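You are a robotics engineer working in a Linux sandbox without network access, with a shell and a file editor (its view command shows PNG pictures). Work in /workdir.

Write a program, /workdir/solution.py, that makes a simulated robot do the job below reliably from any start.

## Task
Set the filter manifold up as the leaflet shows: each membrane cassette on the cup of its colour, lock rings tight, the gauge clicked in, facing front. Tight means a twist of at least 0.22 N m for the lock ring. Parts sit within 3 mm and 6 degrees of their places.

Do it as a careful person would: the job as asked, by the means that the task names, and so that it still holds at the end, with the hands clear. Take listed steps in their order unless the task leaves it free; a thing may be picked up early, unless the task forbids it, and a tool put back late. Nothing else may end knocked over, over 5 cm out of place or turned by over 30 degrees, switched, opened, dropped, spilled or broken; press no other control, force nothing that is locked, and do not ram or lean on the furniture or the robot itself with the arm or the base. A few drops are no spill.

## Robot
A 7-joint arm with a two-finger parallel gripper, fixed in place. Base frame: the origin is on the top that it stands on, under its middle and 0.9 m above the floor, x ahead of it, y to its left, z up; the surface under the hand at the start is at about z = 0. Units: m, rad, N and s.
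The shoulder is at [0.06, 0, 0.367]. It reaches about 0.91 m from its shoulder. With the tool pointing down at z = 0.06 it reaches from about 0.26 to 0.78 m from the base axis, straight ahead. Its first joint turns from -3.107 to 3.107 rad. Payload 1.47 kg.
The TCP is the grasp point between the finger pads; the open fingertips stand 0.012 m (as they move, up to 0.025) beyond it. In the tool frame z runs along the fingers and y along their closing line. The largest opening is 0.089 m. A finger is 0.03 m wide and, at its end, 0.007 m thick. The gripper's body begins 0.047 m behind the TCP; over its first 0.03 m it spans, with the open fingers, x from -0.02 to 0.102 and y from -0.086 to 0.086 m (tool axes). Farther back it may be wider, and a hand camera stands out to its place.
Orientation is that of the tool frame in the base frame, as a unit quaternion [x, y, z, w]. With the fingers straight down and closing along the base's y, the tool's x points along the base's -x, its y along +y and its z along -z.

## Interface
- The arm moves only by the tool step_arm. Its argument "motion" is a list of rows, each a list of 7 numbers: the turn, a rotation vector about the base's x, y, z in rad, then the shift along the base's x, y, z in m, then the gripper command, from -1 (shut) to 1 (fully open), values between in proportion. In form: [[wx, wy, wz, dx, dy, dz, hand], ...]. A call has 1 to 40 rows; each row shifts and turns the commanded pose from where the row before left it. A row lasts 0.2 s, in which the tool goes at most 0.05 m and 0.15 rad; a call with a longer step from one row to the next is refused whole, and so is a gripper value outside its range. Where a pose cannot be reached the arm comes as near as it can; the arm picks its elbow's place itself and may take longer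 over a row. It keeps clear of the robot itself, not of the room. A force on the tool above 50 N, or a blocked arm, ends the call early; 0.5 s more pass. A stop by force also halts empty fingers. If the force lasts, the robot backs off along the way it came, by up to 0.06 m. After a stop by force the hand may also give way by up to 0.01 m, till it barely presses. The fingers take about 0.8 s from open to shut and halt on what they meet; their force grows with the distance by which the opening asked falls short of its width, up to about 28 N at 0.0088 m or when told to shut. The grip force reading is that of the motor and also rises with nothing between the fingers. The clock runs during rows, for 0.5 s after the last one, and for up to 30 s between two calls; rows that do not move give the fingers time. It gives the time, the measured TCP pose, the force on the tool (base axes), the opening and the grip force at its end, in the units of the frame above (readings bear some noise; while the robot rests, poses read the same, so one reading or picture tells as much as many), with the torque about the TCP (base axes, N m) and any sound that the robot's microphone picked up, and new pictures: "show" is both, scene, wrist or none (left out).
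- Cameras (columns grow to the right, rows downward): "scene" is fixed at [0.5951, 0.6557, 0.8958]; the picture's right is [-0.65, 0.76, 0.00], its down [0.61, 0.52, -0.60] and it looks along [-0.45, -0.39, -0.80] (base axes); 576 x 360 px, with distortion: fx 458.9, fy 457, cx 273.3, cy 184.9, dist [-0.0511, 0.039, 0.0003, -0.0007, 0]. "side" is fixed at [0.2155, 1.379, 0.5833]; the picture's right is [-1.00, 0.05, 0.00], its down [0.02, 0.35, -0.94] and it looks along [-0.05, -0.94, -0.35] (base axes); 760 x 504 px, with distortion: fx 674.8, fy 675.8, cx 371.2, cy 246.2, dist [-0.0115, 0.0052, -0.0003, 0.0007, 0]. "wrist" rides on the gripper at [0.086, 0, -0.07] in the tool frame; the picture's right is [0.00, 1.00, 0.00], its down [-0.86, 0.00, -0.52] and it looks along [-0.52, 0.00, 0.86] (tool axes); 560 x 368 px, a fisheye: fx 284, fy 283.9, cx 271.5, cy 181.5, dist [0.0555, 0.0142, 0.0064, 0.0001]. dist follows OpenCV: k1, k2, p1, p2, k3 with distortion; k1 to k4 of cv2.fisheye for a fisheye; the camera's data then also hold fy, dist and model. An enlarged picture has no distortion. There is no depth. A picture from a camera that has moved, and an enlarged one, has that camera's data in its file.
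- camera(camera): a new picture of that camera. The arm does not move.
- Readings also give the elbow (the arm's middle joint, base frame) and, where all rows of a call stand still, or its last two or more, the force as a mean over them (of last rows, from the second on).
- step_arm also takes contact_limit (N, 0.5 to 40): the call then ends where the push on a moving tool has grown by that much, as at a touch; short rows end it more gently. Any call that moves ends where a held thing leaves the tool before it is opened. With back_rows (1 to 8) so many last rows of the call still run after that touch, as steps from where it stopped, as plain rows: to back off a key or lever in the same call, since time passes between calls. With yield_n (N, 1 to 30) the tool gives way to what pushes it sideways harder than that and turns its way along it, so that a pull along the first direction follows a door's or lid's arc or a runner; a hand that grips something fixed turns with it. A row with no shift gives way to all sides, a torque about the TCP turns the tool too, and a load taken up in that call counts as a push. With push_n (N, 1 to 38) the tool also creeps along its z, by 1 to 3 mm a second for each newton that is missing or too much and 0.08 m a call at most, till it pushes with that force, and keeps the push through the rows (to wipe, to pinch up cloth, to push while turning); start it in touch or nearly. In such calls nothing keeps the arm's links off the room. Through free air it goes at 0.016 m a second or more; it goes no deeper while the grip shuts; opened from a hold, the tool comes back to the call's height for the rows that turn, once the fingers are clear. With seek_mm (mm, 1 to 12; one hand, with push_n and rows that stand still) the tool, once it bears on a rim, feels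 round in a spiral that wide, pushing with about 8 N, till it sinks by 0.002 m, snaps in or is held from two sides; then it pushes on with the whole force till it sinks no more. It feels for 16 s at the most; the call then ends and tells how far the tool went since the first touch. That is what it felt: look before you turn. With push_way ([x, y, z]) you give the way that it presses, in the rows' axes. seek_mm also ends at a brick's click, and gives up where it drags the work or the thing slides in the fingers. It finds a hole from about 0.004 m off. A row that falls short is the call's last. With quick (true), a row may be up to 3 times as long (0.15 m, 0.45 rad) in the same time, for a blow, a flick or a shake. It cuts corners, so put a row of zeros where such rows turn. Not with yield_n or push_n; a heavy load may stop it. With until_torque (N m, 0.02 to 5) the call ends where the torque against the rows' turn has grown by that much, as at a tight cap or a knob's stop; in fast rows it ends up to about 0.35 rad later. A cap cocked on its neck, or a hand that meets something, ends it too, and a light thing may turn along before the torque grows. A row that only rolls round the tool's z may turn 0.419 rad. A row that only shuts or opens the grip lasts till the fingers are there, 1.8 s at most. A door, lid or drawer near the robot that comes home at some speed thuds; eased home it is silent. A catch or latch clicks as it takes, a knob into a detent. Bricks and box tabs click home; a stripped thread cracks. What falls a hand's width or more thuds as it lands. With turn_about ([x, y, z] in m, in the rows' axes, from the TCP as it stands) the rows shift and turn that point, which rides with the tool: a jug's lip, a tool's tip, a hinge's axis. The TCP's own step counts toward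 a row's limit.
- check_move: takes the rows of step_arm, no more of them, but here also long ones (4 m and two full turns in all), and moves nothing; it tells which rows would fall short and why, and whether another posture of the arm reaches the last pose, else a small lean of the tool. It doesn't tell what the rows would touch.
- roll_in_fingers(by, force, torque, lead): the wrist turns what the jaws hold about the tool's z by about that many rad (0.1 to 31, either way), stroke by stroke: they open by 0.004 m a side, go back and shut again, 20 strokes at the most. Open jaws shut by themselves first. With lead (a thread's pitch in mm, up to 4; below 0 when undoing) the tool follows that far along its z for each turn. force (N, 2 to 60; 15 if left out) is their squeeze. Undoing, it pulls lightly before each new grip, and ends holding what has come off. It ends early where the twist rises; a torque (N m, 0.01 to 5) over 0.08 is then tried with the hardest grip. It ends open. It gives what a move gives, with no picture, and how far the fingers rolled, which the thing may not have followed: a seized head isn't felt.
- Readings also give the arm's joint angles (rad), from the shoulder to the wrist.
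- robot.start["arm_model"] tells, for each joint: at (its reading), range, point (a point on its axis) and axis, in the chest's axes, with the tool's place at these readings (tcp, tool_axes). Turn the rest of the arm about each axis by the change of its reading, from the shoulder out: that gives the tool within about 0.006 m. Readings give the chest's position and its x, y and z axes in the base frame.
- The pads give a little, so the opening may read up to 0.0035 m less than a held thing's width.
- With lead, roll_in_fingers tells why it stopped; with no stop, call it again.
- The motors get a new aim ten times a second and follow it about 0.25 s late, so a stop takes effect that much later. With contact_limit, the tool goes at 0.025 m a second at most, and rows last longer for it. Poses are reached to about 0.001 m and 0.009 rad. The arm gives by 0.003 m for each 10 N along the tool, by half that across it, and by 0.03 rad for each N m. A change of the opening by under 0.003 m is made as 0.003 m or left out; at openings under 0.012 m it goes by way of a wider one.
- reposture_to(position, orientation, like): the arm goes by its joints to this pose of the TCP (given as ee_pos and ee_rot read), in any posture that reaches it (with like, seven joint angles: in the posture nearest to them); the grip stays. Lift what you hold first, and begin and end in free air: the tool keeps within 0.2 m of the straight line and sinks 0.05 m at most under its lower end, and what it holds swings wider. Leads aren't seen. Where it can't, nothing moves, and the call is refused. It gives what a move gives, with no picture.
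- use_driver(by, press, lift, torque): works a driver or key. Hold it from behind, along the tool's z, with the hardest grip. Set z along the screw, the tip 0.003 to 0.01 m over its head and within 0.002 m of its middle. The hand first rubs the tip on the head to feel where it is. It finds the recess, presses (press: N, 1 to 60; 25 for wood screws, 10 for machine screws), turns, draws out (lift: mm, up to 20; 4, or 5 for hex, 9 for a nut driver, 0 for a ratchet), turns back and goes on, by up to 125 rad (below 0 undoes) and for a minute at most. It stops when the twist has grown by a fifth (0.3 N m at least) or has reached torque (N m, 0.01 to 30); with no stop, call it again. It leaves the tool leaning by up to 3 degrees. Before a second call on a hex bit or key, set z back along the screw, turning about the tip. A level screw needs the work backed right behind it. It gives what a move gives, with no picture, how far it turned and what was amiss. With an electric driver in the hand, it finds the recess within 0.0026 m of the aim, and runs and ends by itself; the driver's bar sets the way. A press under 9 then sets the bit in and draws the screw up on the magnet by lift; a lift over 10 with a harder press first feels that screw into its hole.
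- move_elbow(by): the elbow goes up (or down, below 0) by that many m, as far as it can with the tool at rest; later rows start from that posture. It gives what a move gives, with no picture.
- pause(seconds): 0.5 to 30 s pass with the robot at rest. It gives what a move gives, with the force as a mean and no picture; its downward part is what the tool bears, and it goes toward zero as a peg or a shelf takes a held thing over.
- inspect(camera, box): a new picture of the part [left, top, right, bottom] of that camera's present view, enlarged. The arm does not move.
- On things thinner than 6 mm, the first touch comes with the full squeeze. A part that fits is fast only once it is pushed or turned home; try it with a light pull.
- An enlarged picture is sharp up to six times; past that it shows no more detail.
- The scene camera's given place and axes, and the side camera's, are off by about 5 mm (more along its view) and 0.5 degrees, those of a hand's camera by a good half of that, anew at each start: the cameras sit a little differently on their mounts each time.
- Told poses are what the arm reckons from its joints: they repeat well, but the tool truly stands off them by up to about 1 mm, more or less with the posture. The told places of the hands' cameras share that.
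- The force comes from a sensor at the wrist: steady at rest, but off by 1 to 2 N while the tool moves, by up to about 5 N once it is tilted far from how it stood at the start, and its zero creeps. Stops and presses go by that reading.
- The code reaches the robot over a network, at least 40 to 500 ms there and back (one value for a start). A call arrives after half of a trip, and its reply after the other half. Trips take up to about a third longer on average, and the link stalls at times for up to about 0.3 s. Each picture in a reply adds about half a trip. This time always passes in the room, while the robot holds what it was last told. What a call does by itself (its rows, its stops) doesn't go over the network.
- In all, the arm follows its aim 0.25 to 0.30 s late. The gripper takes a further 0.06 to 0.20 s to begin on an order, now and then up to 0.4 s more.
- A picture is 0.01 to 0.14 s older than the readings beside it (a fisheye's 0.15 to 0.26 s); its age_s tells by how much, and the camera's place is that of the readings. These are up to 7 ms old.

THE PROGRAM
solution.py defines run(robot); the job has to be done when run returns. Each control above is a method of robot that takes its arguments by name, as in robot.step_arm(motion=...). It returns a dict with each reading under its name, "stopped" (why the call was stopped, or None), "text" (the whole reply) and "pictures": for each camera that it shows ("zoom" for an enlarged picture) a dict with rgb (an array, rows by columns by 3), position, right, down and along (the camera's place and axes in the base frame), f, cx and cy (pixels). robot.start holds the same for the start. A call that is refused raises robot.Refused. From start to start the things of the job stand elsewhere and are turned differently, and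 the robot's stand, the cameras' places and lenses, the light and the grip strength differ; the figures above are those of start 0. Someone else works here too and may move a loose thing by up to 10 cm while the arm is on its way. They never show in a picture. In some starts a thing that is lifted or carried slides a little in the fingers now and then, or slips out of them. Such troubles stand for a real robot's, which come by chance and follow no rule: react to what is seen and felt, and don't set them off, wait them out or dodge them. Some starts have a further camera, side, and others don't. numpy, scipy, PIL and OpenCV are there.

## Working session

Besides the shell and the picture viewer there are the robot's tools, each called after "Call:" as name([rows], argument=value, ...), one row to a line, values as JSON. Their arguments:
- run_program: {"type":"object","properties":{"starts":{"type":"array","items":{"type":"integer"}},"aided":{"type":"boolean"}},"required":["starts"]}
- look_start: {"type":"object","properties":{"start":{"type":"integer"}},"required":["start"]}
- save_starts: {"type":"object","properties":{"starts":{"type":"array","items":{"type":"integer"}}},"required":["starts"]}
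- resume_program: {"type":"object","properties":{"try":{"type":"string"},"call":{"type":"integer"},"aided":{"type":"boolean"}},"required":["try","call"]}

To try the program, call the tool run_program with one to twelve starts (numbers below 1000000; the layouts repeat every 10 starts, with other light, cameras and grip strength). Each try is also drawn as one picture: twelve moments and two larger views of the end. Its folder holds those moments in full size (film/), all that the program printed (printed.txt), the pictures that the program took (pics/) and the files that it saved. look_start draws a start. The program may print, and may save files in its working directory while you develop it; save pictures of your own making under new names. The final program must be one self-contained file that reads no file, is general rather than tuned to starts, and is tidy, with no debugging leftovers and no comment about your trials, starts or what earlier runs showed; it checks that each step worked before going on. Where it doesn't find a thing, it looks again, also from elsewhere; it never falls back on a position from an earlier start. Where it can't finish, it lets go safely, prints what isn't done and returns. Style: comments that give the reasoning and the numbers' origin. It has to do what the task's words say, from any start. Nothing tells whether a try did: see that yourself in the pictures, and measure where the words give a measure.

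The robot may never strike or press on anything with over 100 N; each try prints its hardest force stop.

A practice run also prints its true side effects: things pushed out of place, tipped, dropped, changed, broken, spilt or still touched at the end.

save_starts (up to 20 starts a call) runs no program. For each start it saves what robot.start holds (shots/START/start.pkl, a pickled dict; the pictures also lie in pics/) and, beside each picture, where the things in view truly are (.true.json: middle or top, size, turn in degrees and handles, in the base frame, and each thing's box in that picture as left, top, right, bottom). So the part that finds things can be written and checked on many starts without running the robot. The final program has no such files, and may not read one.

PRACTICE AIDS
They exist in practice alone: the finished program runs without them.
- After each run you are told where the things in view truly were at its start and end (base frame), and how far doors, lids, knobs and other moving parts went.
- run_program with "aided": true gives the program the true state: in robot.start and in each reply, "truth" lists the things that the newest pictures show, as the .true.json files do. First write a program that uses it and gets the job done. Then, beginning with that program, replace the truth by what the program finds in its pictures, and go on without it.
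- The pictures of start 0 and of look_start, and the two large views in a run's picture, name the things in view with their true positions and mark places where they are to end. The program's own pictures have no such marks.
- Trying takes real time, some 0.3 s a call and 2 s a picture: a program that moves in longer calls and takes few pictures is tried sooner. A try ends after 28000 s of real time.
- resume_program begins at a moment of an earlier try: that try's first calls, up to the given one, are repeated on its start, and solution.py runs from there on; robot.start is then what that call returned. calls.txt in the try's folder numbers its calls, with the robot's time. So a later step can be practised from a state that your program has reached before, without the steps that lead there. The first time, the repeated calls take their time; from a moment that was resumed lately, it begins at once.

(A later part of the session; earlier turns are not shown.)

```bash
cd /workdir; cat src/a_head.py src/d_arm.py src/i_plan.py
```

```text
"""Set up the three-cup filter manifold in the leaflet's order.

The wrist camera surveys the bench; then supports, cassettes, funnels, lock rings and the gauge are
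fitted one by one.  Each part is measured just before it is gripped, again in the fingers, and once
more on its seat.  Lengths are in metres and angles in radians unless a name or comment says mm.
"""
import copy
import heapq
from dataclasses import dataclass, field
from functools import cache, cached_property, lru_cache
from itertools import combinations, permutations

import cv2
import numpy as np
from scipy.optimize import least_squares
from scipy.spatial.transform import Rotation

MM = 0.001
UP = np.array([0.0, 0.0, 1.0])


class Failed(Exception):
    """A step did not work; the text says which and why."""


class Slipped(Failed):
    """The part in the fingers got away."""


def unit(v):
    return v / np.maximum(np.linalg.norm(v, axis=-1, keepdims=True), 1e-12)


def wrap(angle):
    return (angle + np.pi) % (2 * np.pi) - np.pi


def turn(axis, angle):
    """Rotation matrices about coordinate axis 0, 1 or 2, for one angle or an array of them."""
    angle = np.asarray(angle, float)
    i, j = (axis + 1) % 3, (axis + 2) % 3
    m = np.zeros(angle.shape + (3, 3))
    m[..., axis, axis] = 1
    m[..., i, i] = m[..., j, j] = np.cos(angle)
    m[..., j, i] = np.sin(angle)
    m[..., i, j] = -np.sin(angle)
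    return m


def rotation(vector):
    return Rotation.from_rotvec(vector).as_matrix()


def rotation_vector(matrix):
    return Rotation.from_matrix(matrix).as_rotvec()


def pose(axes=None, place=None):
    """4 x 4 transforms from axes (as columns) and places; either may be a stack."""
    axes = np.eye(3) if axes is None else np.asarray(axes, float)
    place = np.zeros(3) if place is None else np.asarray(place, float)
    m = np.zeros(np.broadcast_shapes(axes.shape[:-2], place.shape[:-1]) + (4, 4))
    m[..., :3, :3], m[..., :3, 3], m[..., 3, 3] = axes, place, 1
    return m


def shifted(frame, by):
    moved = frame.copy()
    moved[..., :3, 3] += by
    return moved


def carry(frame, points):
    """Points (n x 3) given in a frame, or in each of a stack of frames, in the frame's parent."""
    return np.asarray(points) @ np.swapaxes(frame[..., :3, :3], -1, -2) + frame[..., None, :3, 3]


def angle_between(a, b):
    return np.arccos(np.clip(np.sum(unit(a) * unit(b), axis=-1), -1, 1))


def in_line(places):
    """A level frame in the middle of some places, with x from the first to the last."""
    span = places[-1] - places[0]
    return pose(turn(2, np.arctan2(span[1], span[0])), np.mean(places, 0))


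# ---------------------------------------------------------------------------------------------
# The arm.
# ---------------------------------------------------------------------------------------------
class Arm:
    """Moves in absolute poses.  The robot's rows are relative, so the commanded pose is tracked."""

    def __init__(self, robot):
        self.robot = robot
        self.state = robot.start
        self.aim = self.tool
        self.opening = min(self.width, FULL_OPENING)
        self.at_rest = False
        self.holding = None  # the width of what the fingers hold
        self.heard = ""

    @property
    def tool(self):
        return pose(Rotation.from_quat(self.state["ee_rot"]).as_matrix(), self.state["ee_pos"])

    @property
    def joints(self):
        return np.array(self.state["joint angles"])

    @property
    def width(self):
        return self.state["grip_width"]

    def note(self, reply):
        """Take in a reply; False if the robot stopped early.  Fingers that close on mean a lost part."""
        self.state, self.at_rest = reply, False
        self.heard += str(reply.get("heard") or "")
        if reply["stopped"]:
            self.aim = self.tool
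        if self.holding and (self.width < self.holding - 7 * MM or "left the tool" in str(reply["stopped"])):
            raise Slipped("the part slipped out of the fingers")
        return not reply["stopped"]

    def rest(self):
        """Wait till the arm stands still: it follows 0.3 s late, and pictures are up to 0.26 s old."""
        if not self.at_rest:
            self.note(self.robot.pause(seconds=0.5))
            self.at_rest = True

    def rows(self, targets, step=np.inf, step_angle=np.inf):
        rows = []
        for start, end in zip([self.aim, *targets], targets):
            shift, spin = end[:3, 3] - start[:3, 3], rotation_vector(end[:3, :3] @ start[:3, :3].T)
            count = int(max(1, np.ceil(np.linalg.norm(shift) / step), np.ceil(np.linalg.norm(spin) / step_angle)))
            rows += [np.r_[spin / count, shift / count, 2 * self.opening / FULL_OPENING - 1].tolist()] * count
        return rows

    def move(self, *targets, step=0.03, step_angle=0.14, **limits):
        """Go straight through some poses, in rows of at most these steps; False if the robot stopped on the way."""
        rows, self.aim = self.rows(targets, step, step_angle), targets[-1]
        return all(self.note(self.robot.step_arm(motion=rows[i:i + 40], **limits)) for i in range(0, len(rows), 40))

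    def grip(self, opening):
        self.opening = float(np.clip(opening, 0, FULL_OPENING))
        self.move(self.aim)

    def reaches(self, targets):
        """Whether the controller can go straight through these poses from the present posture."""
        return "would fall short" not in self.robot.check_move(motion=self.rows(targets))["text"]

    def repose(self, joints, splits=3):
        """Go to a posture by the joints; False if the controller will not.

        It refuses a way on which a held part would rock, but takes it in shorter pieces.
        """
        tool = link_frames(joints)[-1]
        try:
            reply = self.robot.reposture_to(position=tool[:3, 3].tolist(), like=joints.tolist(),
                                            orientation=Rotation.from_matrix(tool[:3, :3]).as_quat().tolist())
        except self.robot.Refused:
            if not splits:
                return self.glide(joints)
            return self.repose((self.joints + joints) / 2, splits - 1) and self.repose(joints, splits - 1)
        self.aim = tool
        if not self.note(reply):
            raise Failed("the arm was stopped on its way")
        return True

    def glide(self, joints):
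        """Take the tool the same way by plain rows, which is gentler.  The controller then places the elbow
        itself, so this is done only where following the tool leads to about the same posture."""
        count = int((np.abs(joints - self.joints) / np.r_[[0.2] * 6, 0.4]).max()) + 1
        tools, followed = link_frames(np.linspace(self.joints, joints, count + 1)[1:])[-1], self.joints
        for tool in tools:
            followed = follow(np.nan_to_num(followed), tool)
        if not (np.abs(followed - joints).max() < 0.5 and self.reaches(tools)):
            return False
        if not self.move(*tools):
            raise Failed("the arm was stopped on its way")
        return True

    def pass_through(self, waypoint):
        """Go straight to a posture; a part is carried gently, so that it isn't flung far if it slips.

        The controller does not know the room, so it gets legs so short that they leave it no choice of its own.
        """
        if self.holding and self.glide(waypoint) and np.abs(waypoint - self.joints).max() < 0.35:
            return True
        legs = int((np.abs(waypoint - self.joints) / [1.2, 0.8, 1.2, 0.8, 1.6, 1.2, 6.2]).max()) + 1
        return all(self.repose(joints) for joints in np.linspace(self.joints, waypoint, legs + 1)[1:])

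    def travel(self, goal, balls, solids, floor):
        """Go to a posture round the solids; False if there is no way or the robot would not take it."""
        for scatter in (0, 0.2, 0.4):
            waypoints = route(self.joints, goal, balls, solids, floor, scatter)
            if waypoints and all(self.pass_through(waypoint) for waypoint in waypoints):
                return True
        return False


# ---------------------------------------------------------------------------------------------
# Choosing grasps.  A grasp is the tool's pose in the part's frame.  The hand may lean about the
# fingers' closing line by any angle, which serves beside the stand, far out, and for fallen parts.
# ---------------------------------------------------------------------------------------------
FINGER_GAP = 6 * MM  # between a part and each open finger; parts are measured to about 1 mm
RELEASE_GAP = 3.5 * MM  # less will do for letting go, as the part is then midway between them
SQUEEZE = 10 * MM  # asking for 8.8 mm less than a part's width gives the full grip
CLEAR_HEIGHT = 0.095  # the tallest loose part, a funnel, is 75 mm high
HOVER = 0.075  # from a lock ring, this lifts the fingertips 9 mm clear of its funnel


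@cache
def grasp_groups(kind):
    """For each hold and lean, the grasps that are firm and leave the palm clear: (hold, grasps, costs)."""
    groups = []
    for hold in kind.holds:
        width = hold.width * MM
        axis = np.arange(*hold.band, 0.5)[:, None] * MM * UP
        for lean in np.radians(range(-150, 151, 15)):
            # The part's axis passes through one of these points of the pad, at any height.
            pads = np.array([(x, 0, -back) for x, back in ((0, 0), (-9, 0), (9, 0), (0, 8), (0, 16))]) * MM
            pads = pads[:1 if lean == 0 else 5] + fingertip(width) * UP
            step = max(1, np.ptp(hold.band) // 20) * (1 if lean == 0 else 2)
            heights = np.arange(hold.band[0] - 4, hold.band[1], step) * MM
            axes = turn(2, hold.spin) @ turn(1, np.pi + lean)
            grasps = pose(axes, (heights[:, None, None] * UP - pads @ axes.T).reshape(-1, 3))
            x, _, z = np.moveaxis(carry(np.linalg.inv(grasps), axis) - fingertip(width) * UP, -1, 0)
            touch = (np.abs(x) < PAD_HALF_WIDTH - MM) & (z < 0) & (z > 2 * MM - PAD_LENGTH)
            length = touch.sum(1) * 0.5 * MM
            centre = (touch @ axis[:, 2]) / np.maximum(touch.sum(1), 1)
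            costs = 1.3 * abs(lean) + 6 * MM / (length + MM) + 8 * np.abs(centre - kind.middle[2])
            costs += 15 * np.abs(np.sum(touch * x, 1)) / np.maximum(touch.sum(1), 1)
            palm = hand_gap(grasps, hand_balls(width + 2 * FINGER_GAP), kind.bulk)
            good = (length >= (9 if hold.width == 40 else 4) * MM) & (palm > 0)
            if good.any():
                groups.append((hold, grasps[good], costs[good]))
    return sorted(groups, key=lambda group: group[2].min())


@dataclass(eq=False)
class Stop:
    """Where a part is picked up or put down: the poses it may have there, and how far it must rise to be free."""
    frames: np.ndarray
    rise: float = 20 * MM  # the longest stem is 14 mm
    gap: float = RELEASE_GAP
    landmark: tuple = None  # (shape, pose) of what the camera should see there
    seat: Seat = None


def stop_at(kind, frames, **details):
    frames = np.reshape(frames, (-1, 1, 4, 4))
    return Stop((frames if kind is GAUGE else frames @ SPINS).reshape(-1, 4, 4), **details)


def seat_stop(kind, seat):
    rise = (kind.entry - kind.release + 9) * MM
    return stop_at(kind, seat.place_of(kind.release), rise=rise, landmark=(seat.shape, seat.frame), seat=seat)


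def part_stop(part):
    return stop_at(part.kind, part.frame, gap=FINGER_GAP, landmark=(part.kind.shape, part.frame))


def way_in(tools, rise):
    """Four poses for each tool pose: hovering over all loose things, halfway, straight above, and itself."""
    above = shifted(tools, rise * UP)
    hover = shifted(above, -max(0.06 - rise, 0.015) * tools[..., :3, 2])
    hover[..., 2, 3] = np.maximum(hover[..., 2, 3], CLEAR_HEIGHT + 0.025)
    return np.stack([hover, (hover + above) / 2, above, tools], -3)


@dataclass(eq=False)
class Leg:
    """The way in to a stop: the tool's poses, the posture at the first of them, and the part's pose at the last."""
    cost: float
    tools: np.ndarray
    joints: np.ndarray
    frame: np.ndarray


class Planner:
    def __init__(self, arm, eye, bench):
        self.arm, self.eye, self.bench = arm, eye, bench
        self.refused = []  # tool poses that the robot would not go to, or that did not serve

    def untried(self, tools):
        """Which tool poses differ from all the refused ones, by 4 degrees or 20 mm."""
        differences = np.abs(tools[..., None, :, :] - np.reshape(self.refused, (-1, 4, 4)))
        return (differences > [0.07, 0.07, 0.07, 0.02]).any((-1, -2)).all(-1)

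    def hand_costs(self, part, hold, grasps, stop, slack=0.0):
        """The ways in for all grasps and all the stop's poses, and what each costs in nearness to other things."""
        solids, balls = self.bench.solids(part), hand_balls(hold.width * MM + 2 * stop.gap)
        ways = way_in(stop.frames @ grasps[:, None], stop.rise)
        # What the part stands on is meant to be close.  The tips stand further out once they have closed.
        foot = stop.frames[0, :3, 3]
        under = [solid for solid in solids if solid is BENCH or solid.distance(foot) < 0.03 and solid not in STAND]
        shut = hand_balls(hold.width * MM)
        free = hand_gap(ways[:, :, 3], np.r_[balls, shut[shut[:, 3] == 0]], under) > -slack
        free[free] = self.untried(ways[free][:, 3]) & (hand_gap(ways[free][:, :3], balls, under) > -slack).all(1)
        room = hand_gap(ways[free], balls, [solid for solid in solids if solid not in under]).min(1)
        carried = (ways @ np.linalg.inv(grasps)[:, None, None])[free][:, :2]
        room = np.minimum(room, hand_gap(carried, as_balls(part.kind.corners), solids).min(1) + 6 * MM)
        costs = np.full(free.shape, np.inf)
        costs[free] = 1.5 * crowding(room, 0.012)
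        return ways, costs

    def best_leg(self, part, hold, ways, costs, stop):
        """The best of the ways in for one grasp, counting the arm's posture and the camera's view."""
        opening, best = hold.width * MM + 2 * stop.gap, Leg(np.inf, None, None, None)
        free = np.flatnonzero(np.isfinite(costs))
        rough = costs[free] + rough_postures(ways[free][:, ::3], self.arm.joints)[1].min(-1).max(-1)
        for i, estimate in sorted(zip(free, rough), key=lambda item: item[1])[:10]:
            if estimate >= best.cost:
                break
            cost, joints = posture_path(ways[i], hand_balls(opening), self.bench.solids(part), self.arm.joints)
            if np.isfinite(cost) and stop.landmark:
                others = self.bench.shapes(stop.frames[0, :3, 3], stop.landmark[1])
                share = self.eye.view_from(ways[i, 0], opening).outline(*stop.landmark, 5 * MM, others)[2]
                cost += 3 * max(0.8 - share, 0)
            if cost + costs[i] < best.cost:
                best = Leg(cost + costs[i], ways[i], joints[0], stop.frames[i])
        return best

    def leg(self, part, hold, grasp, stop):
        """The way to put a held part down at a stop, or None.  It may have slid, so the tips may just touch there."""
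        ways, costs = self.hand_costs(part, hold, grasp[None], stop, slack=3.5 * MM)
        leg = self.best_leg(part, hold, ways[0], costs[0], stop) if np.isfinite(costs).any() else None
        return leg if leg and np.isfinite(leg.cost) else None

    def transfer(self, part, start, goal):
        """The best grasp that serves at both stops, as (hold, grasp, leg at the start), or None."""
        best, least = None, np.inf
        for hold, grasps, costs in grasp_groups(part.kind):
            if least < costs.min() + 1.0:  # two legs cost about 1 at the best
                break
            ends = []
            for stop in (start, goal):
                ends.append(self.hand_costs(part, hold, grasps, stop))
                free = np.isfinite(ends[-1][1]).any(1)
                ends, grasps, costs = [(ways[free], more[free]) for ways, more in ends], grasps[free], costs[free]
            # A higher grasp often clears more turns of the hand, and so more postures of the arm.
            barred = sum(np.isinf(more).mean(1) for _, more in ends)
            promise = costs + barred + sum(more.min(1) for _, more in ends)
            for i in dict.fromkeys([*np.argsort(promise)[:1], *np.argsort(barred + 0.01 * costs)[:1]]):
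                first = self.best_leg(part, hold, ends[0][0][i], ends[0][1][i], start)
                if costs[i] + first.cost < least:
                    total = costs[i] + first.cost + self.best_leg(part, hold, ends[1][0][i], ends[1][1][i], goal).cost
                    if total < least:
                        best, least = (hold, grasps[i], first), total
        return best

    def parkings(self, part):
        """Stops at which to put a part down and take it anew, the handiest first.

        Upright is best.  One that is upside down has to go by way of its side, as the hand can't get under it.
        """
        def unhandy(places):  # the arm has the most ways to reach a place 0.45 m from its column
            return np.abs(np.linalg.norm(places[..., :2] - SHOULDER[:2], axis=-1) - 0.45)

        kind, bench = part.kind, self.bench
        holes = [hole for hole in sorted(bench.holes, key=unhandy)
                 if all(np.linalg.norm((hole - other.middle)[:2]) > 0.035 for other in bench.loose)]
        bare, spots = bench.bare[:, :3], []
        room = np.min([bench.bare[:, 3]] + [solid.distance(bare + 0.07 * UP) for solid in bench.solids(part)
                                            if solid is not BENCH], 0)
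        room = np.min([room] + [solid.distance(bare) for solid in bench.things(part)], 0)
        merit = np.minimum(room, 0.14) - 0.25 * unhandy(bare) - 0.08 * np.linalg.norm(bare - part.middle, axis=1)
        for i in np.argsort(-merit):
            if len(spots) < 3 and room[i] > 0.045 and all(np.linalg.norm(bare[i] - spot) > 0.12 for spot in spots):
                spots.append(bare[i])
        upright = pose(turn(2, YAWS if kind is GAUGE else [0]), kind.in_rack * MM * UP)
        stops = [stop_at(kind, shifted(upright, place)) for place in (holes if kind.in_rack else spots)]
        side = kind.resting(min(kind.rests, key=lambda axes: abs(axes[2, 2])))
        sides = np.concatenate([SPINS @ side @ SPINS[spin] for spin in (0, 12)])
        return stops + [Stop(shifted(sides, spot)) for spot in spots]

    def stroke(self, seat, tips, width, lengths):
        """A turn of the upright hand round a seat, with its tips at a height and closed to a width (both in mm).

        It is as many steps of 15 degrees long as there is room for, out of `lengths`.  Returns the tool's
        pose at its start, its angle, and the posture HOVER above that; or None.
        """
        balls, solids = hand_balls(width * MM + 2 * FINGER_GAP), self.bench.solids()
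        tools = seat.place_of(tips) @ SPINS[::-1] @ pose(turn(1, np.pi), fingertip(width * MM) * UP)
        around = [solid for solid in solids if solid.distance(seat.place_of(90)[:3, 3]) > 0.01]
        costs = np.where(self.untried(tools), crowding(hand_gap(tools, balls, around), 0.008), np.inf)
        best, least = None, np.inf
        for steps in lengths:
            bother = 6 / max(steps, 1)  # short strokes take many grips
            for first in range(len(tools) if least > bother + 1.5 else 0):
                turns = np.arange(first, first + steps + 1) % len(tools)
                if costs[turns].max() + bother < least:
                    path = np.array([shifted(tools[first], HOVER * UP), *tools[turns]])
                    cost, joints = posture_path(path, balls, solids, self.arm.joints)
                    if cost + costs[turns].max() + bother < least:
                        best, least = (tools[first], steps * YAWS[1], joints[0]), cost + costs[turns].max() + bother
        return best
```

```bash
cd /workdir; cat src/f_parts.py
```

```text
# ---------------------------------------------------------------------------------------------
# The parts, measured in enlarged pictures.  Each has its origin under its foot and z up its axis.
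# ---------------------------------------------------------------------------------------------
SUPPORT_SHAPE = [Lathe([(0, 0), (5, 0), (5, 14), (16, 14), (16, 34), (14, 34), (12.8, 32.8), (12.8, 30), (0, 30)],
                       [(16.1, 34.1), (13.9, 34.1), (12.9, 33), (12.9, 29.9), (16.1, 14.9), (5, 1)],
                       [(16.1, 15, 34), (5, 1, 14)])]
CASSETTE_SHAPE = [Lathe([(0, 0), (12.5, 0), (12.5, 10.3), (11.8, 11), (0, 11)],
                        [(9.07, 11.2), (12.52, 10.15), (12.53, 0.6)], [(12.53, 0.6, 10)])]
# A funnel is clear, but only the near halves of its lines show well, and the top one all round.
FUNNEL_SECTION = [(0, 0), (18.5, 0), (18.5, 9), (14.5, 9), (14.5, 66), (0, 66)]
FUNNEL_RIMS = [(18.55, 0.85), (18.65, 9.5), (14.6, 74.7)]
FUNNEL_SHAPE = [Lathe(FUNNEL_SECTION, FUNNEL_RIMS + [(14.8, 25.9 + 9 * k) for k in range(6)], [(14.6, 10, 75)])]
FUNNEL_SILHOUETTE = [Lathe(FUNNEL_SECTION, FUNNEL_RIMS, [(14.6, 10, 75), (18.6, 0, 9)])]
RING_SHAPE = [Lathe([(22, 0), (26, 0), (26, 30), (25, 31), (15.2, 31), (15.2, 25), (22, 25)],
                    [(26, 30.1), (15.2, 30.55), (25.85, 0), (21.5, 1)], [(26, 0, 30)])]
GAUGE_SHAPE = [Lathe([(0, 0), (4, 0), (4, 12), (8, 12), (8, 24), (0, 24)],
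                     [(4, 0), (8, 12.2)], [(4, 0, 12), (7.9, 12, 23)]),
               Lathe([(0, 0), (19, 0), (20, 1), (20, 19), (19, 20), (0, 20)], [(19.05, 0), (20, 19.05), (18, 20.25)],
                     [(20, 1, 19)], pose(turn(0, np.pi / 2), [0, 10 * MM, 43 * MM]))]
CUP_SHAPE = [Lathe([(0, 47), (21, 47), (21, 75), (18, 75), (16.5, 73.3), (16.5, 62.7), (7, 62.7), (5.6, 61), (0, 61)],
                   [(21.1, 74.5), (18, 74.9), (16.5, 73.3), (6.95, 62.85), (5.5, 61.2), (21.2, 61.2), (21.2, 47.4)],
                   [(21.2, 48, 74)])]
PORT_SHAPE = [Lathe([(4.2, 38), (9, 38), (9, 54), (5.7, 54), (4.2, 52.5)],
                    [(9, 53.5), (5.6, 54), (4.4, 52.6)], [(9, 42, 53)])]
YAWS = np.radians(range(0, 360, 15))
SPINS = pose(turn(2, YAWS))


def drums(*sizes, frame=pose()):
    return [drum(frame, *np.array(size) * MM) for size in sizes]


def placed(things, frame):
    """Copies of lathes or solids whose frames were given in `frame`."""
    copies = [copy.copy(thing) for thing in things]
    for thing in copies:
        thing.frame = frame @ thing.frame
    return copies


@dataclass(frozen=True)
class Hold:
    """A way to hold a part, in mm: the width between the pads, the stretch of the part's axis beside
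    which they may bear, and the hand's turn about that axis (for a part that isn't round)."""
    width: float
    band: tuple
    spin: float = 0.0


@dataclass(eq=False)
class Kind:
    """A kind of part.  Heights are those of its foot above the bench, in mm."""
    name: str
    shape: list
    bulk: list
    skin: list  # circles on its surface at which its shade is read
    shades: tuple
    holds: tuple
    rests: tuple  # the ways it can lie on the bench, the upright one first if it has one
    seat: float  # when fitted
    release: float  # when let go: the pads can't follow a support or cassette into its recess
    entry: float  # when just clear of what it goes into or over
    clarity: float  # the least share of its outline that shows as an edge in an enlarged picture
    in_rack: float = 0  # in a hole of the rack; 0 if it has no stem

    @property
    def rough(self):
        """Its shape in a wide picture, in which a funnel's lines are too fine to show."""
        return FUNNEL_SILHOUETTE if self.shape is FUNNEL_SHAPE else self.shape

    @cached_property
    def corners(self):
        """Points round the ends and the middle of each of its drums."""
        a = np.radians(range(0, 360, 30))
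        ring = np.concatenate([np.c_[np.cos(a), np.sin(a), 0 * a + z] for z in (-1, 0, 1)])
        return np.concatenate([carry(d.frame, ring * np.array(d.half)[[0, 0, 1]]) for d in self.bulk])

    @cached_property
    def middle(self):
        return np.array([0, 0, self.corners[:, 2].max() / 2])

    @cached_property
    def size(self):
        return np.linalg.norm(self.corners - self.middle, axis=1).max()

    def resting(self, axes):
        """The pose with these axes in which it touches the bench and has its middle over the origin."""
        return pose(axes, [*-(axes @ self.middle)[:2], -(self.corners @ axes.T)[:, 2].min()])

    @cached_property
    def standing(self):
        """The poses in which it stands upright over the origin, on the bench or in the rack."""
        return list(pose(turn(2, YAWS[:12] if len(self.holds) > 1 else [0]), self.in_rack * MM * UP))

    @cached_property
    def lying(self):
        """The other poses in which it can rest over the origin."""
        return [self.resting(turn(2, yaw) @ axes) for axes in self.rests if axes[2, 2] < 0.99
                for yaw in (YAWS if axes[2, 2] > -0.99 else [0])]


def leans(*degrees):
    return tuple(turn(1, np.radians(degrees)))


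COLOURS = {"red": 0, "yellow": 45, "blue": 220}  # hues in degrees
SUPPORT = Kind("support", SUPPORT_SHAPE, drums((5, 0, 14), (16, 14, 34)), [(15, 34.1), (16.1, 24)], ("grey",),
               (Hold(32, (14, 34)),), leans(52, 90, 180), seat=49, release=56, entry=75, clarity=0.55, in_rack=6)
CASSETTE = Kind("cassette", CASSETTE_SHAPE, drums((12.5, 0, 11)), [(11, 11.1), (12.6, 5)], tuple(COLOURS),
                (Hold(25, (0.5, 10.5)),), leans(0, 90, 180), seat=79, release=82.2, entry=83, clarity=0.6)
FUNNEL = Kind("funnel", FUNNEL_SHAPE, drums((18.5, 0, 9), (14.4, 9, 75)), [(14.4, 40)], ("grey",),
              (Hold(29, (13, 74)),), leans(0, 93.5, 180), seat=83.5, release=84.5, entry=90, clarity=0.38)
RING = Kind("lock ring", RING_SHAPE, drums((26, 0, 31)), [(20.5, 31.1), (26.1, 15)], ("dark", "grey"),
            (Hold(52, (1, 30)),), leans(0, 90, 180), seat=69, release=75, entry=159, clarity=0.5)
GAUGE = Kind("gauge", GAUGE_SHAPE, drums((4, 0, 12), (8, 12, 24)) + drums((20, 0, 20), frame=GAUGE_SHAPE[1].frame),
             [(8.1, 18)], ("dark", "grey", "yellow", "red"),
             tuple(Hold(*((40, (37, 49)) if k % 2 else (20, (26, 60))), k * np.pi / 2) for k in range(4)),
             (turn(0, np.pi / 2), *leans(112)), seat=42, release=42, entry=54, clarity=0.48, in_rack=8)
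ORDER = (SUPPORT, CASSETTE, FUNNEL, RING, GAUGE)  # the leaflet's steps
MANIFOLD_BULK = [box(pose(), np.array(low) * MM, np.array(high) * MM) for low, high in (
    ((-155, -16, 0), (155, 16, 44)), ((-175, -5, 20), (-155, 5, 38)),
    ((-138, -48, 0), (-112, 48, 18)), ((112, -48, 0), (138, 48, 18)))]
CUP_SPACING, PORT_OFFSET = 90 * MM, 142 * MM
HOLE_SPACING, RACK_WIDTH, RACK_HEIGHT = 60 * MM, 52 * MM, 20 * MM


@dataclass(eq=False)
class Part:
    kind: Kind
    frame: np.ndarray
    shade: str

    @property
    def middle(self):
        return carry(self.frame, [self.kind.middle])[0]


@dataclass(eq=False)
class Seat:
    """A cup (named by its colour) or the gauge's port, and the kinds of part that have been fitted on it."""
    name: str
    frame: np.ndarray
    stack: list = field(default_factory=list)
    fast: bool = False  # its ring is tight, or its gauge clicked in

    def place_of(self, height):
        return shifted(self.frame, height * MM * UP)

    def fitted(self, kind):
        """The pose of a part on it.  A ring rests on its thread until it is screwed down."""
        return self.place_of(kind.release if kind is RING and not self.fast else kind.seat)

    def takes(self, part):
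        """Whether a part sits right.  Of the task's 3 mm and 6 degrees, some is kept for the error of measuring.

        Sideways there is more leeway: a part that is upright and right down can only be within its 1.3 mm of play.
        """
        kind, local = part.kind, np.linalg.inv(self.frame) @ part.frame
        askew = max(angle_between(local[:3, axis], np.eye(3)[axis]) for axis in ((1, 2) if kind is GAUGE else (2,)))
        return (askew < np.radians(4.5) and np.hypot(*local[:2, 3]) < 4.5 * MM
                and kind.seat - 2.4 < local[2, 3] / MM < (kind.release if kind is RING else kind.seat) + 2.4
                and all(earlier in self.stack for earlier in ORDER[:ORDER.index(kind)] if kind is not GAUGE)
                and (kind is not CASSETTE or part.shade == self.name))

    @property
    def span(self):
        """The heights between which it shows, with what is on it."""
        tops = [kind.seat * MM + 2 * kind.middle[2] for kind in self.stack]
        return (0.038, max([0.054, *tops])) if self.name == "port" else (0.047, max([0.075, *tops]))

    @property
    def middle(self):
        return self.frame[:3, 3] + np.mean(self.span) * UP

    @property
    def size(self):
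        return np.hypot(np.ptp(self.span) / 2, 0.021 if self.stack or self.name != "port" else 0.01)

    @property
    def layers(self):
        """The (shape, pose) of the seat itself and of each part on it."""
        own = PORT_SHAPE if self.name == "port" else CUP_SHAPE
        return [(own, self.frame)] + [(kind.shape, self.fitted(kind)) for kind in self.stack]

    @property
    def shape(self):
        return [lathe for shape, frame in self.layers for lathe in placed(shape, np.linalg.inv(self.frame) @ frame)]

    @property
    def solids(self):
        own = drums((9, 40, 54) if self.name == "port" else (21.2, 40, 75), frame=self.frame)
        return own + [solid for kind in self.stack for solid in placed(kind.bulk, self.fitted(kind))]


class Fence:
    """The room in which the hand may move.  The shelf over the back of the bench is out of the camera's
    sight, so the hand keeps to the convex hull of the work (plus its own 0.17 m) and 0.55 m round the column."""
    WAYS = turn(2, np.radians(range(0, 360, 15)))[:, :, 0]

    def __init__(self, points):
        self.reach = np.max([self.WAYS @ SHOULDER + 0.55] + [self.WAYS @ point + 0.17 for point in points], 0)

    def distance(self, points):
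        return (self.reach - points @ self.WAYS.T).min(-1)


class Bench:
    """What is known of the bench.  The manifold's x points to its port, and its front is on its -y side."""

    def __init__(self):
        self.leaflets, self.seats, self.loose = [], [], []
        self.holes = []  # places on the bench under the rack's holes
        self.places = []  # wherever a thing of the job is or has been
        self.fixtures = []  # the manifold's body and the rack
        self.screens = []  # the fixtures and the leaflets
        self.bare = np.zeros((0, 4))  # spots of empty bench, with the room round each

    def update(self):
        """Work out the fixtures anew.  The rack is known piece by piece from its holes."""
        self.fixtures = placed(MANIFOLD_BULK, self.seats[1].frame) if self.seats else []
        for hole in self.holes:
            nearest = sorted(self.holes, key=lambda other: np.linalg.norm(other - hole))[:2]
            half = np.array([HOLE_SPACING, RACK_WIDTH, RACK_HEIGHT]) / 2
            self.fixtures.append(Solid(pose(in_line(nearest)[:3, :3], hole + half * UP), tuple(half)))
        self.screens[:] = self.fixtures + self.leaflets

    def set_leaflets(self, leaflets):
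        self.leaflets = leaflets or self.leaflets
        self.update()

    def set_manifold(self, places, names):
        """Note where the cups and, last, the port are."""
        known = {seat.name: seat for seat in self.seats}
        self.seats = [known.get(name) or Seat(name, pose()) for name in names]
        for seat, place in zip(self.seats, places):
            seat.frame = pose(in_line(places[:3])[:3, :3], place)
        self.places += list(places)
        self.update()

    def add(self, part):
        self.loose.append(part)
        self.places.append(part.middle)
        hole = part.frame[:3, 3] * [1, 1, 0]
        if part.frame[2, 2] > 0.99 and abs(part.frame[2, 3] / MM - part.kind.in_rack) < 3 < part.kind.in_rack:
            self.holes = [other for other in self.holes if np.linalg.norm(other - hole) > HOLE_SPACING / 2] + [hole]
            self.update()

    def seats_for(self, kind):
        return self.seats[3:] if kind is GAUGE else self.seats[:3]

    def steps_left(self):
        """The (kind, seat) that are still to do, in the leaflet's order."""
        return [(kind, seat) for kind in ORDER for seat in self.seats_for(kind)
                if kind not in seat.stack or kind in (RING, GAUGE) and not seat.fast]

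    def missing(self, kind):
        """How many parts of a kind are neither fitted nor known to lie somewhere."""
        known = sum(kind in seat.stack for seat in self.seats) + sum(part.kind is kind for part in self.loose)
        return max((1 if kind is GAUGE else 3) - known, 0)

    def shades_sought(self, kind):
        """The shades that a missing part can have: there is one cassette of each colour."""
        known = [part.shade for part in self.loose if part.kind is kind]
        known += [seat.name for seat in self.seats if kind in seat.stack]
        return [name for name in kind.shades if kind is not CASSETTE or name not in known]

    def lacks(self, part):
        return part.shade in self.shades_sought(part.kind)

    def things(self, without=None):
        return (self.screens + [solid for seat in self.seats for solid in seat.solids]
                + [solid for part in self.loose if part is not without for solid in placed(part.kind.bulk, part.frame)])

    def solids(self, without=None):
        return self.things(without) + STAND + [BENCH, Fence(self.places)]

    def shapes(self, near, without=None):
        """The (shape, frame) that may hide something at a point, but for the one in the frame `without`."""
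        shapes = [(seat.shape, seat.frame) for seat in self.seats] + [(p.kind.shape, p.frame) for p in self.loose]
        return [(shape, frame) for shape, frame in shapes
                if frame is not without and np.linalg.norm((frame[:3, 3] - near)[:2]) < 0.11]
```

```bash
cd /workdir; cat src/h_eye.py; sed -n 100,288p src/e_see.py
```

```text
# ---------------------------------------------------------------------------------------------
# The wrist camera.
# ---------------------------------------------------------------------------------------------
class Eye:
    """Takes pictures with the arm at rest and measures things in them."""

    def __init__(self, arm, bench):
        self.arm, self.bench = arm, bench
        self.mount = pose()
        self.drifts = []
        self.lens = arm.robot.camera(camera="wrist")["pictures"]["wrist"]

    def view_from(self, tool, opening):
        """The camera as it would stand with the tool there, for working out what it would see."""
        right, down, along, position = (tool @ CAMERA_ON_TOOL)[:3].T
        picture = dict(self.lens, right=right, down=down, along=along, position=position)
        return View(picture, opening, self.mount, self.bench.screens)

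    def developed(self, picture):
        """The camera's told place is steadily about 1 mm off the tool's, which is what the arm goes by."""
        self.drifts.append(picture["position"] - (self.arm.tool @ CAMERA_ON_TOOL)[:3, 3])
        picture = dict(picture, position=picture["position"] - np.mean(self.drifts[-20:], 0))
        return View(picture, self.arm.width, self.mount, self.bench.screens)

    def wide(self):
        self.arm.rest()
        return self.developed(self.arm.robot.camera(camera="wrist")["pictures"]["wrist"])

    def close(self, point, radius):
        """An enlarged picture of a ball of this radius round a point."""
        self.arm.rest()
        view = self.view_from(self.arm.tool, self.arm.width)
        half = np.clip(1.1 * radius / view.pixel_size(point), 31, 170)  # 31 px: the sixfold limit of detail
        middle = np.clip(view.project(point), half, view.size - half)
        reply = self.arm.robot.inspect(camera="wrist", box=np.r_[middle - half, middle + half].tolist())
        return self.developed(reply["pictures"]["zoom"])

    def calibrate(self, sightings, points):
        """Work out the camera's mount and some points of known height from (posture, point, view, where it appeared).

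        Postures and points are given by their numbers.  A sighting is good to 0.2 mm across the line of sight and
        0.7 mm along it.  The mount is told to 2.5 mm and 0.3 degrees, and each posture to 0.5 mm and 0.1 degrees.
        """
        postures, numbers, views, places = zip(*sightings)
        told = np.array([view.told for view in views])
        local = np.array([carry(np.linalg.inv(view.frame), [place])[0] for view, place in zip(views, places)])

        def unpack(x):
            mount, errors, moves = np.split(x, [6, len(x) - points.size])
            errors = errors.reshape(-1, 6)[list(postures)]
            return (pose(rotation(0.005 * mount[3:]), 2.5 * MM * mount[:3]),
                    pose(rotation(0.002 * errors[:, 3:]), 0.5 * MM * errors[:, :3]),
                    points + moves.reshape(-1, 3) * [10, 10, 0.5] * MM)

        def misses(x):
            mount, errors, moved = unpack(x)
            cameras = told @ mount
            miss = carry(pose(errors[:, :3, :3] @ cameras[:, :3, :3], (errors + cameras)[:, :3, 3]), local[:, None])
            miss = miss[:, 0] - moved[list(numbers)]
            sight = unit(moved[list(numbers)] - cameras[:, :3, 3])
            depth = np.sum(miss * sight, 1, keepdims=True) * sight
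            return np.r_[x, 2 * np.arcsinh(((miss - depth) / 0.2 + depth / 0.7) / MM / 2).ravel()]

        self.mount[:], _, moved = unpack(least_squares(misses, np.zeros(12 + 6 * max(postures) + points.size)).x)
        return moved


def foremost(tries, count):
    """The poses of the best few of some (score, pose)."""
    return [frame for _, frame in sorted(tries, key=lambda item: -item[0])[:count]]


def turned(kind, frame, axis, angle):
    """A part's pose after a turn about an axis through its middle."""
    middle = carry(frame, [kind.middle])[0]
    return pose(rotation(angle * axis), middle) @ shifted(frame, -middle)


def locate(views, kind, frame, reach, others, yaws=(0,)):
    """Measure a part that rests within `reach` mm of a pose, give or take a turn; returns (pose, quality)."""
    if angle_between(frame[:3, 2], UP) < 0.035:  # so small a lean is an error of the last measurement
        frame = turned(kind, frame, np.cross(frame[:3, 2], UP), 1)
    upright = kind is not GAUGE and abs(frame[2, 2]) > 0.99
    tries = [climb(views, kind.shape, turned(kind, frame, UP, yaw), [(reach, 1.5), (1.5, 0.5)], others=others)
             for yaw in ((0,) if upright else yaws)]
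    return refine(views, kind.shape, foremost(tries, 1)[0], freedom(2, 0.7, 0.015, 0 if upright else 0.08), others)


def likeliest(views, kind, fits, others):
    """Of some (pose, quality), the one that explains the most edges.  A cassette that is upside down
    shows all the outline that it has on an upright one too, so the share alone would not do."""
    return max(fits, key=lambda fit: (fit[1] - 0.4) * sum(
        len(view.outline(kind.shape, fit[0], 2 * MM, others)[0]) for view in views))


def locate_fallen(views, kind, middle, others):
    """Measure a part that rests on the bench in any way, near a point; returns (pose, quality)."""
    tries = [climb(views, kind.rough, shifted(rest, middle * [1, 1, 0]), [(14, 2)], others=others)
             for rest in kind.standing + kind.lying]
    fits = [locate(views, kind, start, 6, others, np.radians(range(-9, 10, 3))) for start in foremost(tries, 6)]
    return likeliest(views, kind, fits, others)


def locate_askew(views, kind, middle, others):
    """Measure a part that leans on something, in two or more pictures; returns (pose, quality).

    The ways that its axis may point are tried so closely that its ends are never more than 3 mm off.
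    """
    count = int(4 * np.pi * (kind.size / 0.005) ** 2)
    axes = turn(2, np.arange(count) * np.pi * (3 - np.sqrt(5))) @ turn(1, np.arccos(np.linspace(1, -1, count)))
    if kind is GAUGE:  # it stands in a hole or lies, but leans only a little
        axes = np.array([rest[:3, :3] for rest in kind.standing + kind.lying])
    starts = pose(axes, middle - axes @ kind.middle)
    fits = []
    for start in foremost([climb(views, kind.rough, start, [(15, 3)], np.eye(3), others) for start in starts], 8):
        tries = [climb(views, kind.shape, turned(kind, start, nudge, 1), [(3, 1)], np.eye(3), others)
                 for nudge in grid(0.002, 0.002, np.eye(3)) / kind.size]
        fits.append(refine(views, kind.shape, foremost(tries, 1)[0], freedom(2, 2, 0.08, 0.08), others))
    return likeliest(views, kind, fits, others)


def locate_held(view, kind, frame):
    """Measure a part in the fingers; returns (pose, quality).  Between flat pads it can only slide and pitch.

    One picture tells its pose to about 1 mm and 2 degrees, which is no better than the grasp was aimed.
    So a small difference is only half believed; a large one means that it has slid, and that is downward.
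    """
    x, y, z = view.tool[:3, :3].T
    side = unit(np.cross(y, UP))
    down, pads = np.cross(y, side), view.tool[:3, 3] + 0.015 * z

    def spread(sink, slide, pitch):
        pivot = np.cross(y, frame[:3, 3] - pads)
        return np.array([[*down * sink * MM, 0, 0, 0], [*side * slide * MM, 0, 0, 0], [*y * 0.5 * MM, 0, 0, 0],
                         [*pivot * pitch, *y * pitch], [0, 0, 0, *x * 0.008]]).T

    def unlikely(start, offsets):
        """What a pose gives up against others that look the same: 0.01 a mm sideways and 0.005 a degree."""
        moved = carry(start @ np.linalg.inv(frame), [pads])[0] + offsets - pads
        return 10 * np.abs(moved @ side) + 0.3 * angle_between(start[:3, 2], frame[:3, 2])

    def best(start, offsets, step):
        scores = match([view], kind.shape, start, offsets, step) - unlikely(start, offsets)
        return scores.max(), shifted(start, offsets[scores.argmax()])

    sinks, slides = np.meshgrid(np.arange(-0.008, 2 * kind.middle[2], 1.5 * MM), np.arange(-9, 10, 1.5) * MM)
    tries = []
    for pitch in np.radians(range(-32, 33, 4)):
        pitched = pose(rotation(pitch * y), pads) @ shifted(frame, -pads)
        _, start = best(pitched, np.outer(sinks, down) + np.outer(slides, side), 1.5 * MM)
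        tries.append(best(start, grid(1.5 * MM, 0.5 * MM, np.array([down, side, y])), 0.5 * MM))
    fits = [refine([view], kind.shape, start, spread(2, 0.7, 0.05)) for start in foremost(tries, 3)]
    slid = max(fits, key=lambda fit: fit[1] - 2 * unlikely(fit[0], 0))
    kept = refine([view], kind.shape, frame, spread(0.6, 0.6, 0.012))
    return slid if slid[1] > kept[1] + 0.08 else kept


def along_axis(views, shape, frame, heights, others):
    """The best match near an upright axis, at one of some heights (mm).

    In one picture a shift along the line of sight shows only as a slight change of size,
    so of two poses that look alike, the one nearer the axis wins, by 0.02 a mm.
    """
    offsets = (grid(4 * MM, MM)[:, None] + np.outer(heights, UP) * MM).reshape(-1, 3)
    scores = match(views, shape, frame, offsets, MM, others) - 20 * np.linalg.norm(offsets[:, :2], axis=1)
    return climb(views, shape, shifted(frame, offsets[scores.argmax()]), [(0.5, 0.5)], others=others)[1]


def locate_seat(view, seat, others):
    """Measure a seat; returns its pose, or None if it isn't seen.

    What counts is the topmost part on it, as the next one goes onto that.  But that may be hidden,
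    and a funnel's lines look all alike from above; then the cup itself has to do.
    """
    layers = seat.layers
    for shape, frame in (layers[-1], layers[0]):
        if shape is not FUNNEL_SHAPE:
            rest = others + [layer for layer in layers if layer[0] is not shape]
            start = along_axis([view], shape, frame, range(-6, 1) if shape is RING_SHAPE else [0], rest)
            found, quality = refine([view], shape, start, freedom(1.5, 0.4, 0), rest)
            if quality > 0.4:  # the held part and its shadow cover some of it
                return shifted(seat.frame, (found - frame)[:3, 3] * [1, 1, 0])
    return None


def locate_seated(views, kind, frame, others):
    """Measure a part that should sit in this pose, but may be higher or lower; returns (pose, quality)."""
    frame = along_axis(views, kind.shape, frame, range(-7 if kind is RING else -3, 9), others)
    return refine(views, kind.shape, frame, freedom(1, 2, 0.04, 0.08 * (kind is GAUGE)), others)


def dial_side_up(views, frame):
    """The gauge's pose with the dial on its -y side.  The dial's brightness is over 0.9, the back's under 0.5."""
    front, back = (np.sum(paint(views, GAUGE_SHAPE, frame, [(12, z)], GAUGE_SHAPE[1].frame)[:, 2].clip(0.4, 1) - 0.7)
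                   for z in (20.1, -0.1))
    return frame if front >= back else frame @ pose(turn(2, np.pi))


def described(views, kind, frame):
    """A measured part, with what its colours tell."""
    frame = dial_side_up(views, frame) if kind is GAUGE else frame
    return Part(kind, frame, shade(views, kind.shape, frame, kind.skin))
        """The colour of the light.  Most of any picture is the grey bench, so its lighter parts tell that."""
        return np.percentile(self.rgb[::4, ::4], 70, axis=(0, 1)).astype(np.float32) + 1

    def pixels(self, local):
        """Pixels of points that are given in the camera's axes."""
        x, y, z = local[..., 0], local[..., 1], local[..., 2]
        if self.fisheye is None:
            scale = 1 / np.maximum(z, 1e-4)
        else:
            aside = np.maximum(np.hypot(x, y), 1e-9)
            angle = np.minimum(np.arctan2(aside, z), 1.4)
            scale = angle * np.polyval([*self.fisheye[::-1], 1], angle ** 2) / aside
        return np.stack([x * scale, y * scale], -1) * self.focal + self.centre

    def project(self, points):
        frame = self.frame
        return self.pixels((points - frame[:3, 3]) @ frame[:3, :3])

    def rays(self, pixels):
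        """Directions, in the base frame, of pixels of a wide picture."""
        flat = (pixels - self.centre) / self.focal
        angle = bent = np.linalg.norm(flat, axis=-1, keepdims=True)
        for _ in range(12):
            angle = (angle + bent / np.polyval([*self.fisheye[::-1], 1], angle ** 2)) / 2
        return np.c_[unit(flat) * np.sin(angle), np.cos(angle)] @ self.frame[:3, :3].T

    def shows(self, points, border=3):
        pixels = self.project(points)
        seen = np.all((pixels > border) & (pixels < self.size - border), -1)
        for solid in [*self.robot_parts, *self.screens]:
            seen &= ~blocks(solid, points, self.eye)
        return seen

    def pixel_size(self, point):
        return np.linalg.norm(point - self.eye) / self.focal[0]

    @lru_cache(maxsize=4)
    def edges(self, blur):
        """The colour structure tensor as (strength, strength cos 2a, strength sin 2a) and its noise.

        Logarithms make the strength a contrast, the same in shade as in light.  Smoothing the
        tensor merges the two flanks of a thin line into one ridge along its middle.
        """
        image = cv2.GaussianBlur(np.log(self.rgb.astype(np.float32) + 25), (0, 0), 0.7 * blur)
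        gx, gy = (cv2.Sobel(image, cv2.CV_32F, *order, scale=blur / 8) for order in ((1, 0), (0, 1)))
        xx, yy, xy = (np.einsum("ijk,ijk->ij", a, b) for a, b in ((gx, gx), (gy, gy), (gx, gy)))
        tensor = cv2.GaussianBlur(np.dstack([xx + yy, xx - yy, 2 * xy]), (0, 0), 0.8 * blur)
        return tensor, max(6 * float(np.percentile(tensor[::2, ::2, 0], 30)), 0.012 ** 2)

    def grain(self, blur, pixels):
        """Edge directions alone at some pixels: each clear edge counts as 1, whatever its contrast."""
        if blur not in self.grains:
            tensor, noise = self.edges(blur)
            self.grains[blur] = np.uint8(127 * tensor[..., 1:] / (tensor[..., :1] + noise) + 128.5)  # to save memory
        return (sample(self.grains[blur], pixels, 128) - np.float32(128)) / 127

    def outline(self, shape, frame, spacing, others=()):
        """The visible outline of a shape: points, their pixels' normals, and the visible share."""
        eye, found = self.eye, []
        for lathe in shape:
            at = frame @ lathe.frame
            points, along = lathe.outline(carry(np.linalg.inv(at), [eye])[0], spacing)
            found.append(np.c_[carry(at, points), along @ at[:3, :3].T])
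        found = np.concatenate(found)
        counts = []
        for group in ([(shape, frame)], others):
            for lathes, at in group:
                for lathe in lathes:
                    into = np.linalg.inv(at @ lathe.frame)
                    found = found[~lathe.hides(carry(into, found[:, :3]), carry(into, [eye])[0])]
            counts.append(len(found))
        points, along = np.hsplit(found[self.shows(found[:, :3])], 2)
        run = unit(self.project(points + 0.1 * MM * along) - self.project(points))
        return points, run[:, ::-1] * [1, -1], len(points) / max(counts[0], 1)


def match(views, shape, frame, offsets, step, others=()):
    """How well edges run along the outline for each offset of the pose: about 0 by chance, 1 at best.

    `step` is the offsets' spacing; edges are blurred to it, so that none is stepped over.
    """
    total, weight = np.zeros(len(offsets)), 0.0
    for view in views:
        size = view.pixel_size(frame[:3, 3])
        if np.any(np.abs(view.project(frame[:3, 3]) - view.size / 2) > view.size / 2 + 0.1 / size):
            continue
        points, normals, share = view.outline(shape, frame, 3 * MM + step, others)
        if share < 0.25:
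            continue
        blur = float(2 ** (np.round(2 * np.log2(max(0.6 * step / size, 0.7))) / 2))
        seen = view.frame
        local = ((points - seen[:3, 3]) @ seen[:3, :3])[None] + (offsets @ seen[:3, :3])[:, None]
        wanted = np.c_[normals[:, 0] ** 2 - normals[:, 1] ** 2, 2 * normals[:, 0] * normals[:, 1]]
        grain = view.grain(blur, view.pixels(local.astype(np.float32)))
        total += share / size * np.einsum("opk,pk->o", grain, wanted) / len(points)
        weight += share / size
    return total / max(weight, 1e-9)


def grid(reach, step, axes=np.eye(3)[:2]):
    ticks = np.arange(-round(reach / step), round(reach / step) + 1) * step
    return np.stack(np.meshgrid(*[ticks] * len(axes), indexing="ij"), -1).reshape(-1, len(axes)) @ axes


def nudged(frame, change):
    """A pose shifted by change[:3] and turned about its own origin by the rotation vector change[3:]."""
    return pose(rotation(change[3:]) @ frame[:3, :3], frame[:3, 3] + change[:3])


def edge_marks(view, shape, frame, reach, others=()):
    """For each outline point the best edge within `reach` across it: (point in the shape's frame,
    normal, edge pixel, weight).  Nearer edges are preferred, as chamfers put rims side by side."""
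    points, normals, _ = view.outline(shape, frame, 1.2 * MM, others)
    if not len(points):
        return points, normals, normals, np.zeros(0)
    size = view.pixel_size(frame[:3, 3])
    tensor, noise = view.edges(1.4 if size < 0.5 * MM else 0.7)
    span = np.ceil(max(reach / size, 1.5))
    across = np.arange(-span - 0.5, span + 0.6, 0.5)
    pixels = view.project(points)
    t = sample(tensor, pixels[:, None] + normals[:, None] * across[:, None])
    nx, ny = normals.T[:, :, None]
    aligned = np.maximum(t[..., 1] * (nx ** 2 - ny ** 2) + t[..., 2] * 2 * nx * ny, 0)
    left, middle, right = np.sqrt(aligned[:, :-2]), np.sqrt(aligned[:, 1:-1]), np.sqrt(aligned[:, 2:])
    peak = (middle >= left) & (middle > right) & (aligned[:, 1:-1] > 0.6 * t[:, 1:-1, 0])
    rows, best = np.arange(len(points)), np.argmax(peak * middle * np.exp(-(across[1:-1] / span) ** 2 * 1.5), 1)
    left, middle, right, peak = (a[rows, best] for a in (left, middle, right, peak))
    found = across[1:-1][best] + peak * 0.25 * (right - left) / np.maximum(2 * middle - left - right, 1e-9)
    weight = peak * middle ** 2 / (middle ** 2 + noise)
    return carry(np.linalg.inv(frame), points), normals, pixels + normals * found[:, None], weight


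def edge_misses(view, frame, marks):
    """Weighted distances of marked edges from the outline at this pose, in mm on the part."""
    points, normals, pixels, weight = marks
    miss = np.sum((view.project(carry(frame, points)) - pixels) * normals, 1)
    return miss * weight * view.pixel_size(frame[:3, 3]) / MM


def refine(views, shape, frame, spread, others=()):
    """Fit a pose to the edges.  `spread` (6 x n) spans its freedom, each column as long as is likely.

    Returns the pose and the share of its visible outline that has an edge on it.  The edges' errors
    of about 0.1 mm go together, so however many there are, they count as three measurements a view.
    Several views may each be off by the arm's own error, 0.7 mm, across their line of sight.
    """
    def frames(x):
        asides = x[count:].reshape(len(views), -1) * 0.7 * MM
        fitted = nudged(frame, spread @ x[:count])
        return [shifted(fitted, view.told[:3, :len(aside)] @ aside) for view, aside in zip(views, asides)]

    def misses(x):
        return np.concatenate([edge_misses(*sighting) for sighting in zip(views, frames(x), marks)])

    count, several = spread.shape[1], len(views) > 1
    change = np.zeros(count + 2 * len(views) * several)
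    for reach in (2.0,) * several + (1.2, 0.7, 0.5):
        marks = [edge_marks(view, shape, at, reach * MM, others) for view, at in zip(views, frames(change))]
        weights, scale = np.concatenate([m[3] for m in marks]), reach / 3
        worth = np.sqrt(3 * len(views) / (weights @ weights + 1)) / 0.1
        change = least_squares(lambda x: np.r_[worth * scale * np.arctan(misses(x) / scale), x], change, max_nfev=12).x
    on_edge = weights * (np.abs(misses(change)) < 0.3 * weights)
    return nudged(frame, spread @ change[:count]), on_edge.sum() / max(len(weights), 30)


def freedom(aside, up, tilt, spin=0.0):
    """A spread for `refine`: mm along the bench and upward, rad about level axes and the upright one."""
    spread = np.diag([aside * MM, aside * MM, up * MM, tilt, tilt, spin])
    return spread[:, spread.any(0)]


def climb(views, shape, frame, steps, axes=np.eye(3)[:2], others=()):
    """The best match near a pose, from searches of (reach, step) in mm in turn; returns (score, pose)."""
    for reach, step in np.array(steps) * MM:
        offsets = grid(reach, step, axes)
        scores = match(views, shape, frame, offsets, step, others)
        frame = shifted(frame, offsets[np.argmax(scores - 0.1 * np.linalg.norm(offsets, axis=1))])
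    return scores.max(), frame


def paint(views, shape, frame, circles, at=None):
    """Hue, saturation and brightness (the picture's light parts count as 1) on circles of a shape."""
    found = [np.zeros((0, 3))]
    for view in views:
        points = view.outline([Lathe(None, circles, frame=at)], frame, 2 * MM, [(shape, frame)])[0]
        if len(points):
            rgb = sample(view.rgb, view.project(points)[None]).astype(np.float32)
            found.append(cv2.cvtColor(rgb / view.light, cv2.COLOR_RGB2HSV)[0])
    return np.concatenate(found)
```

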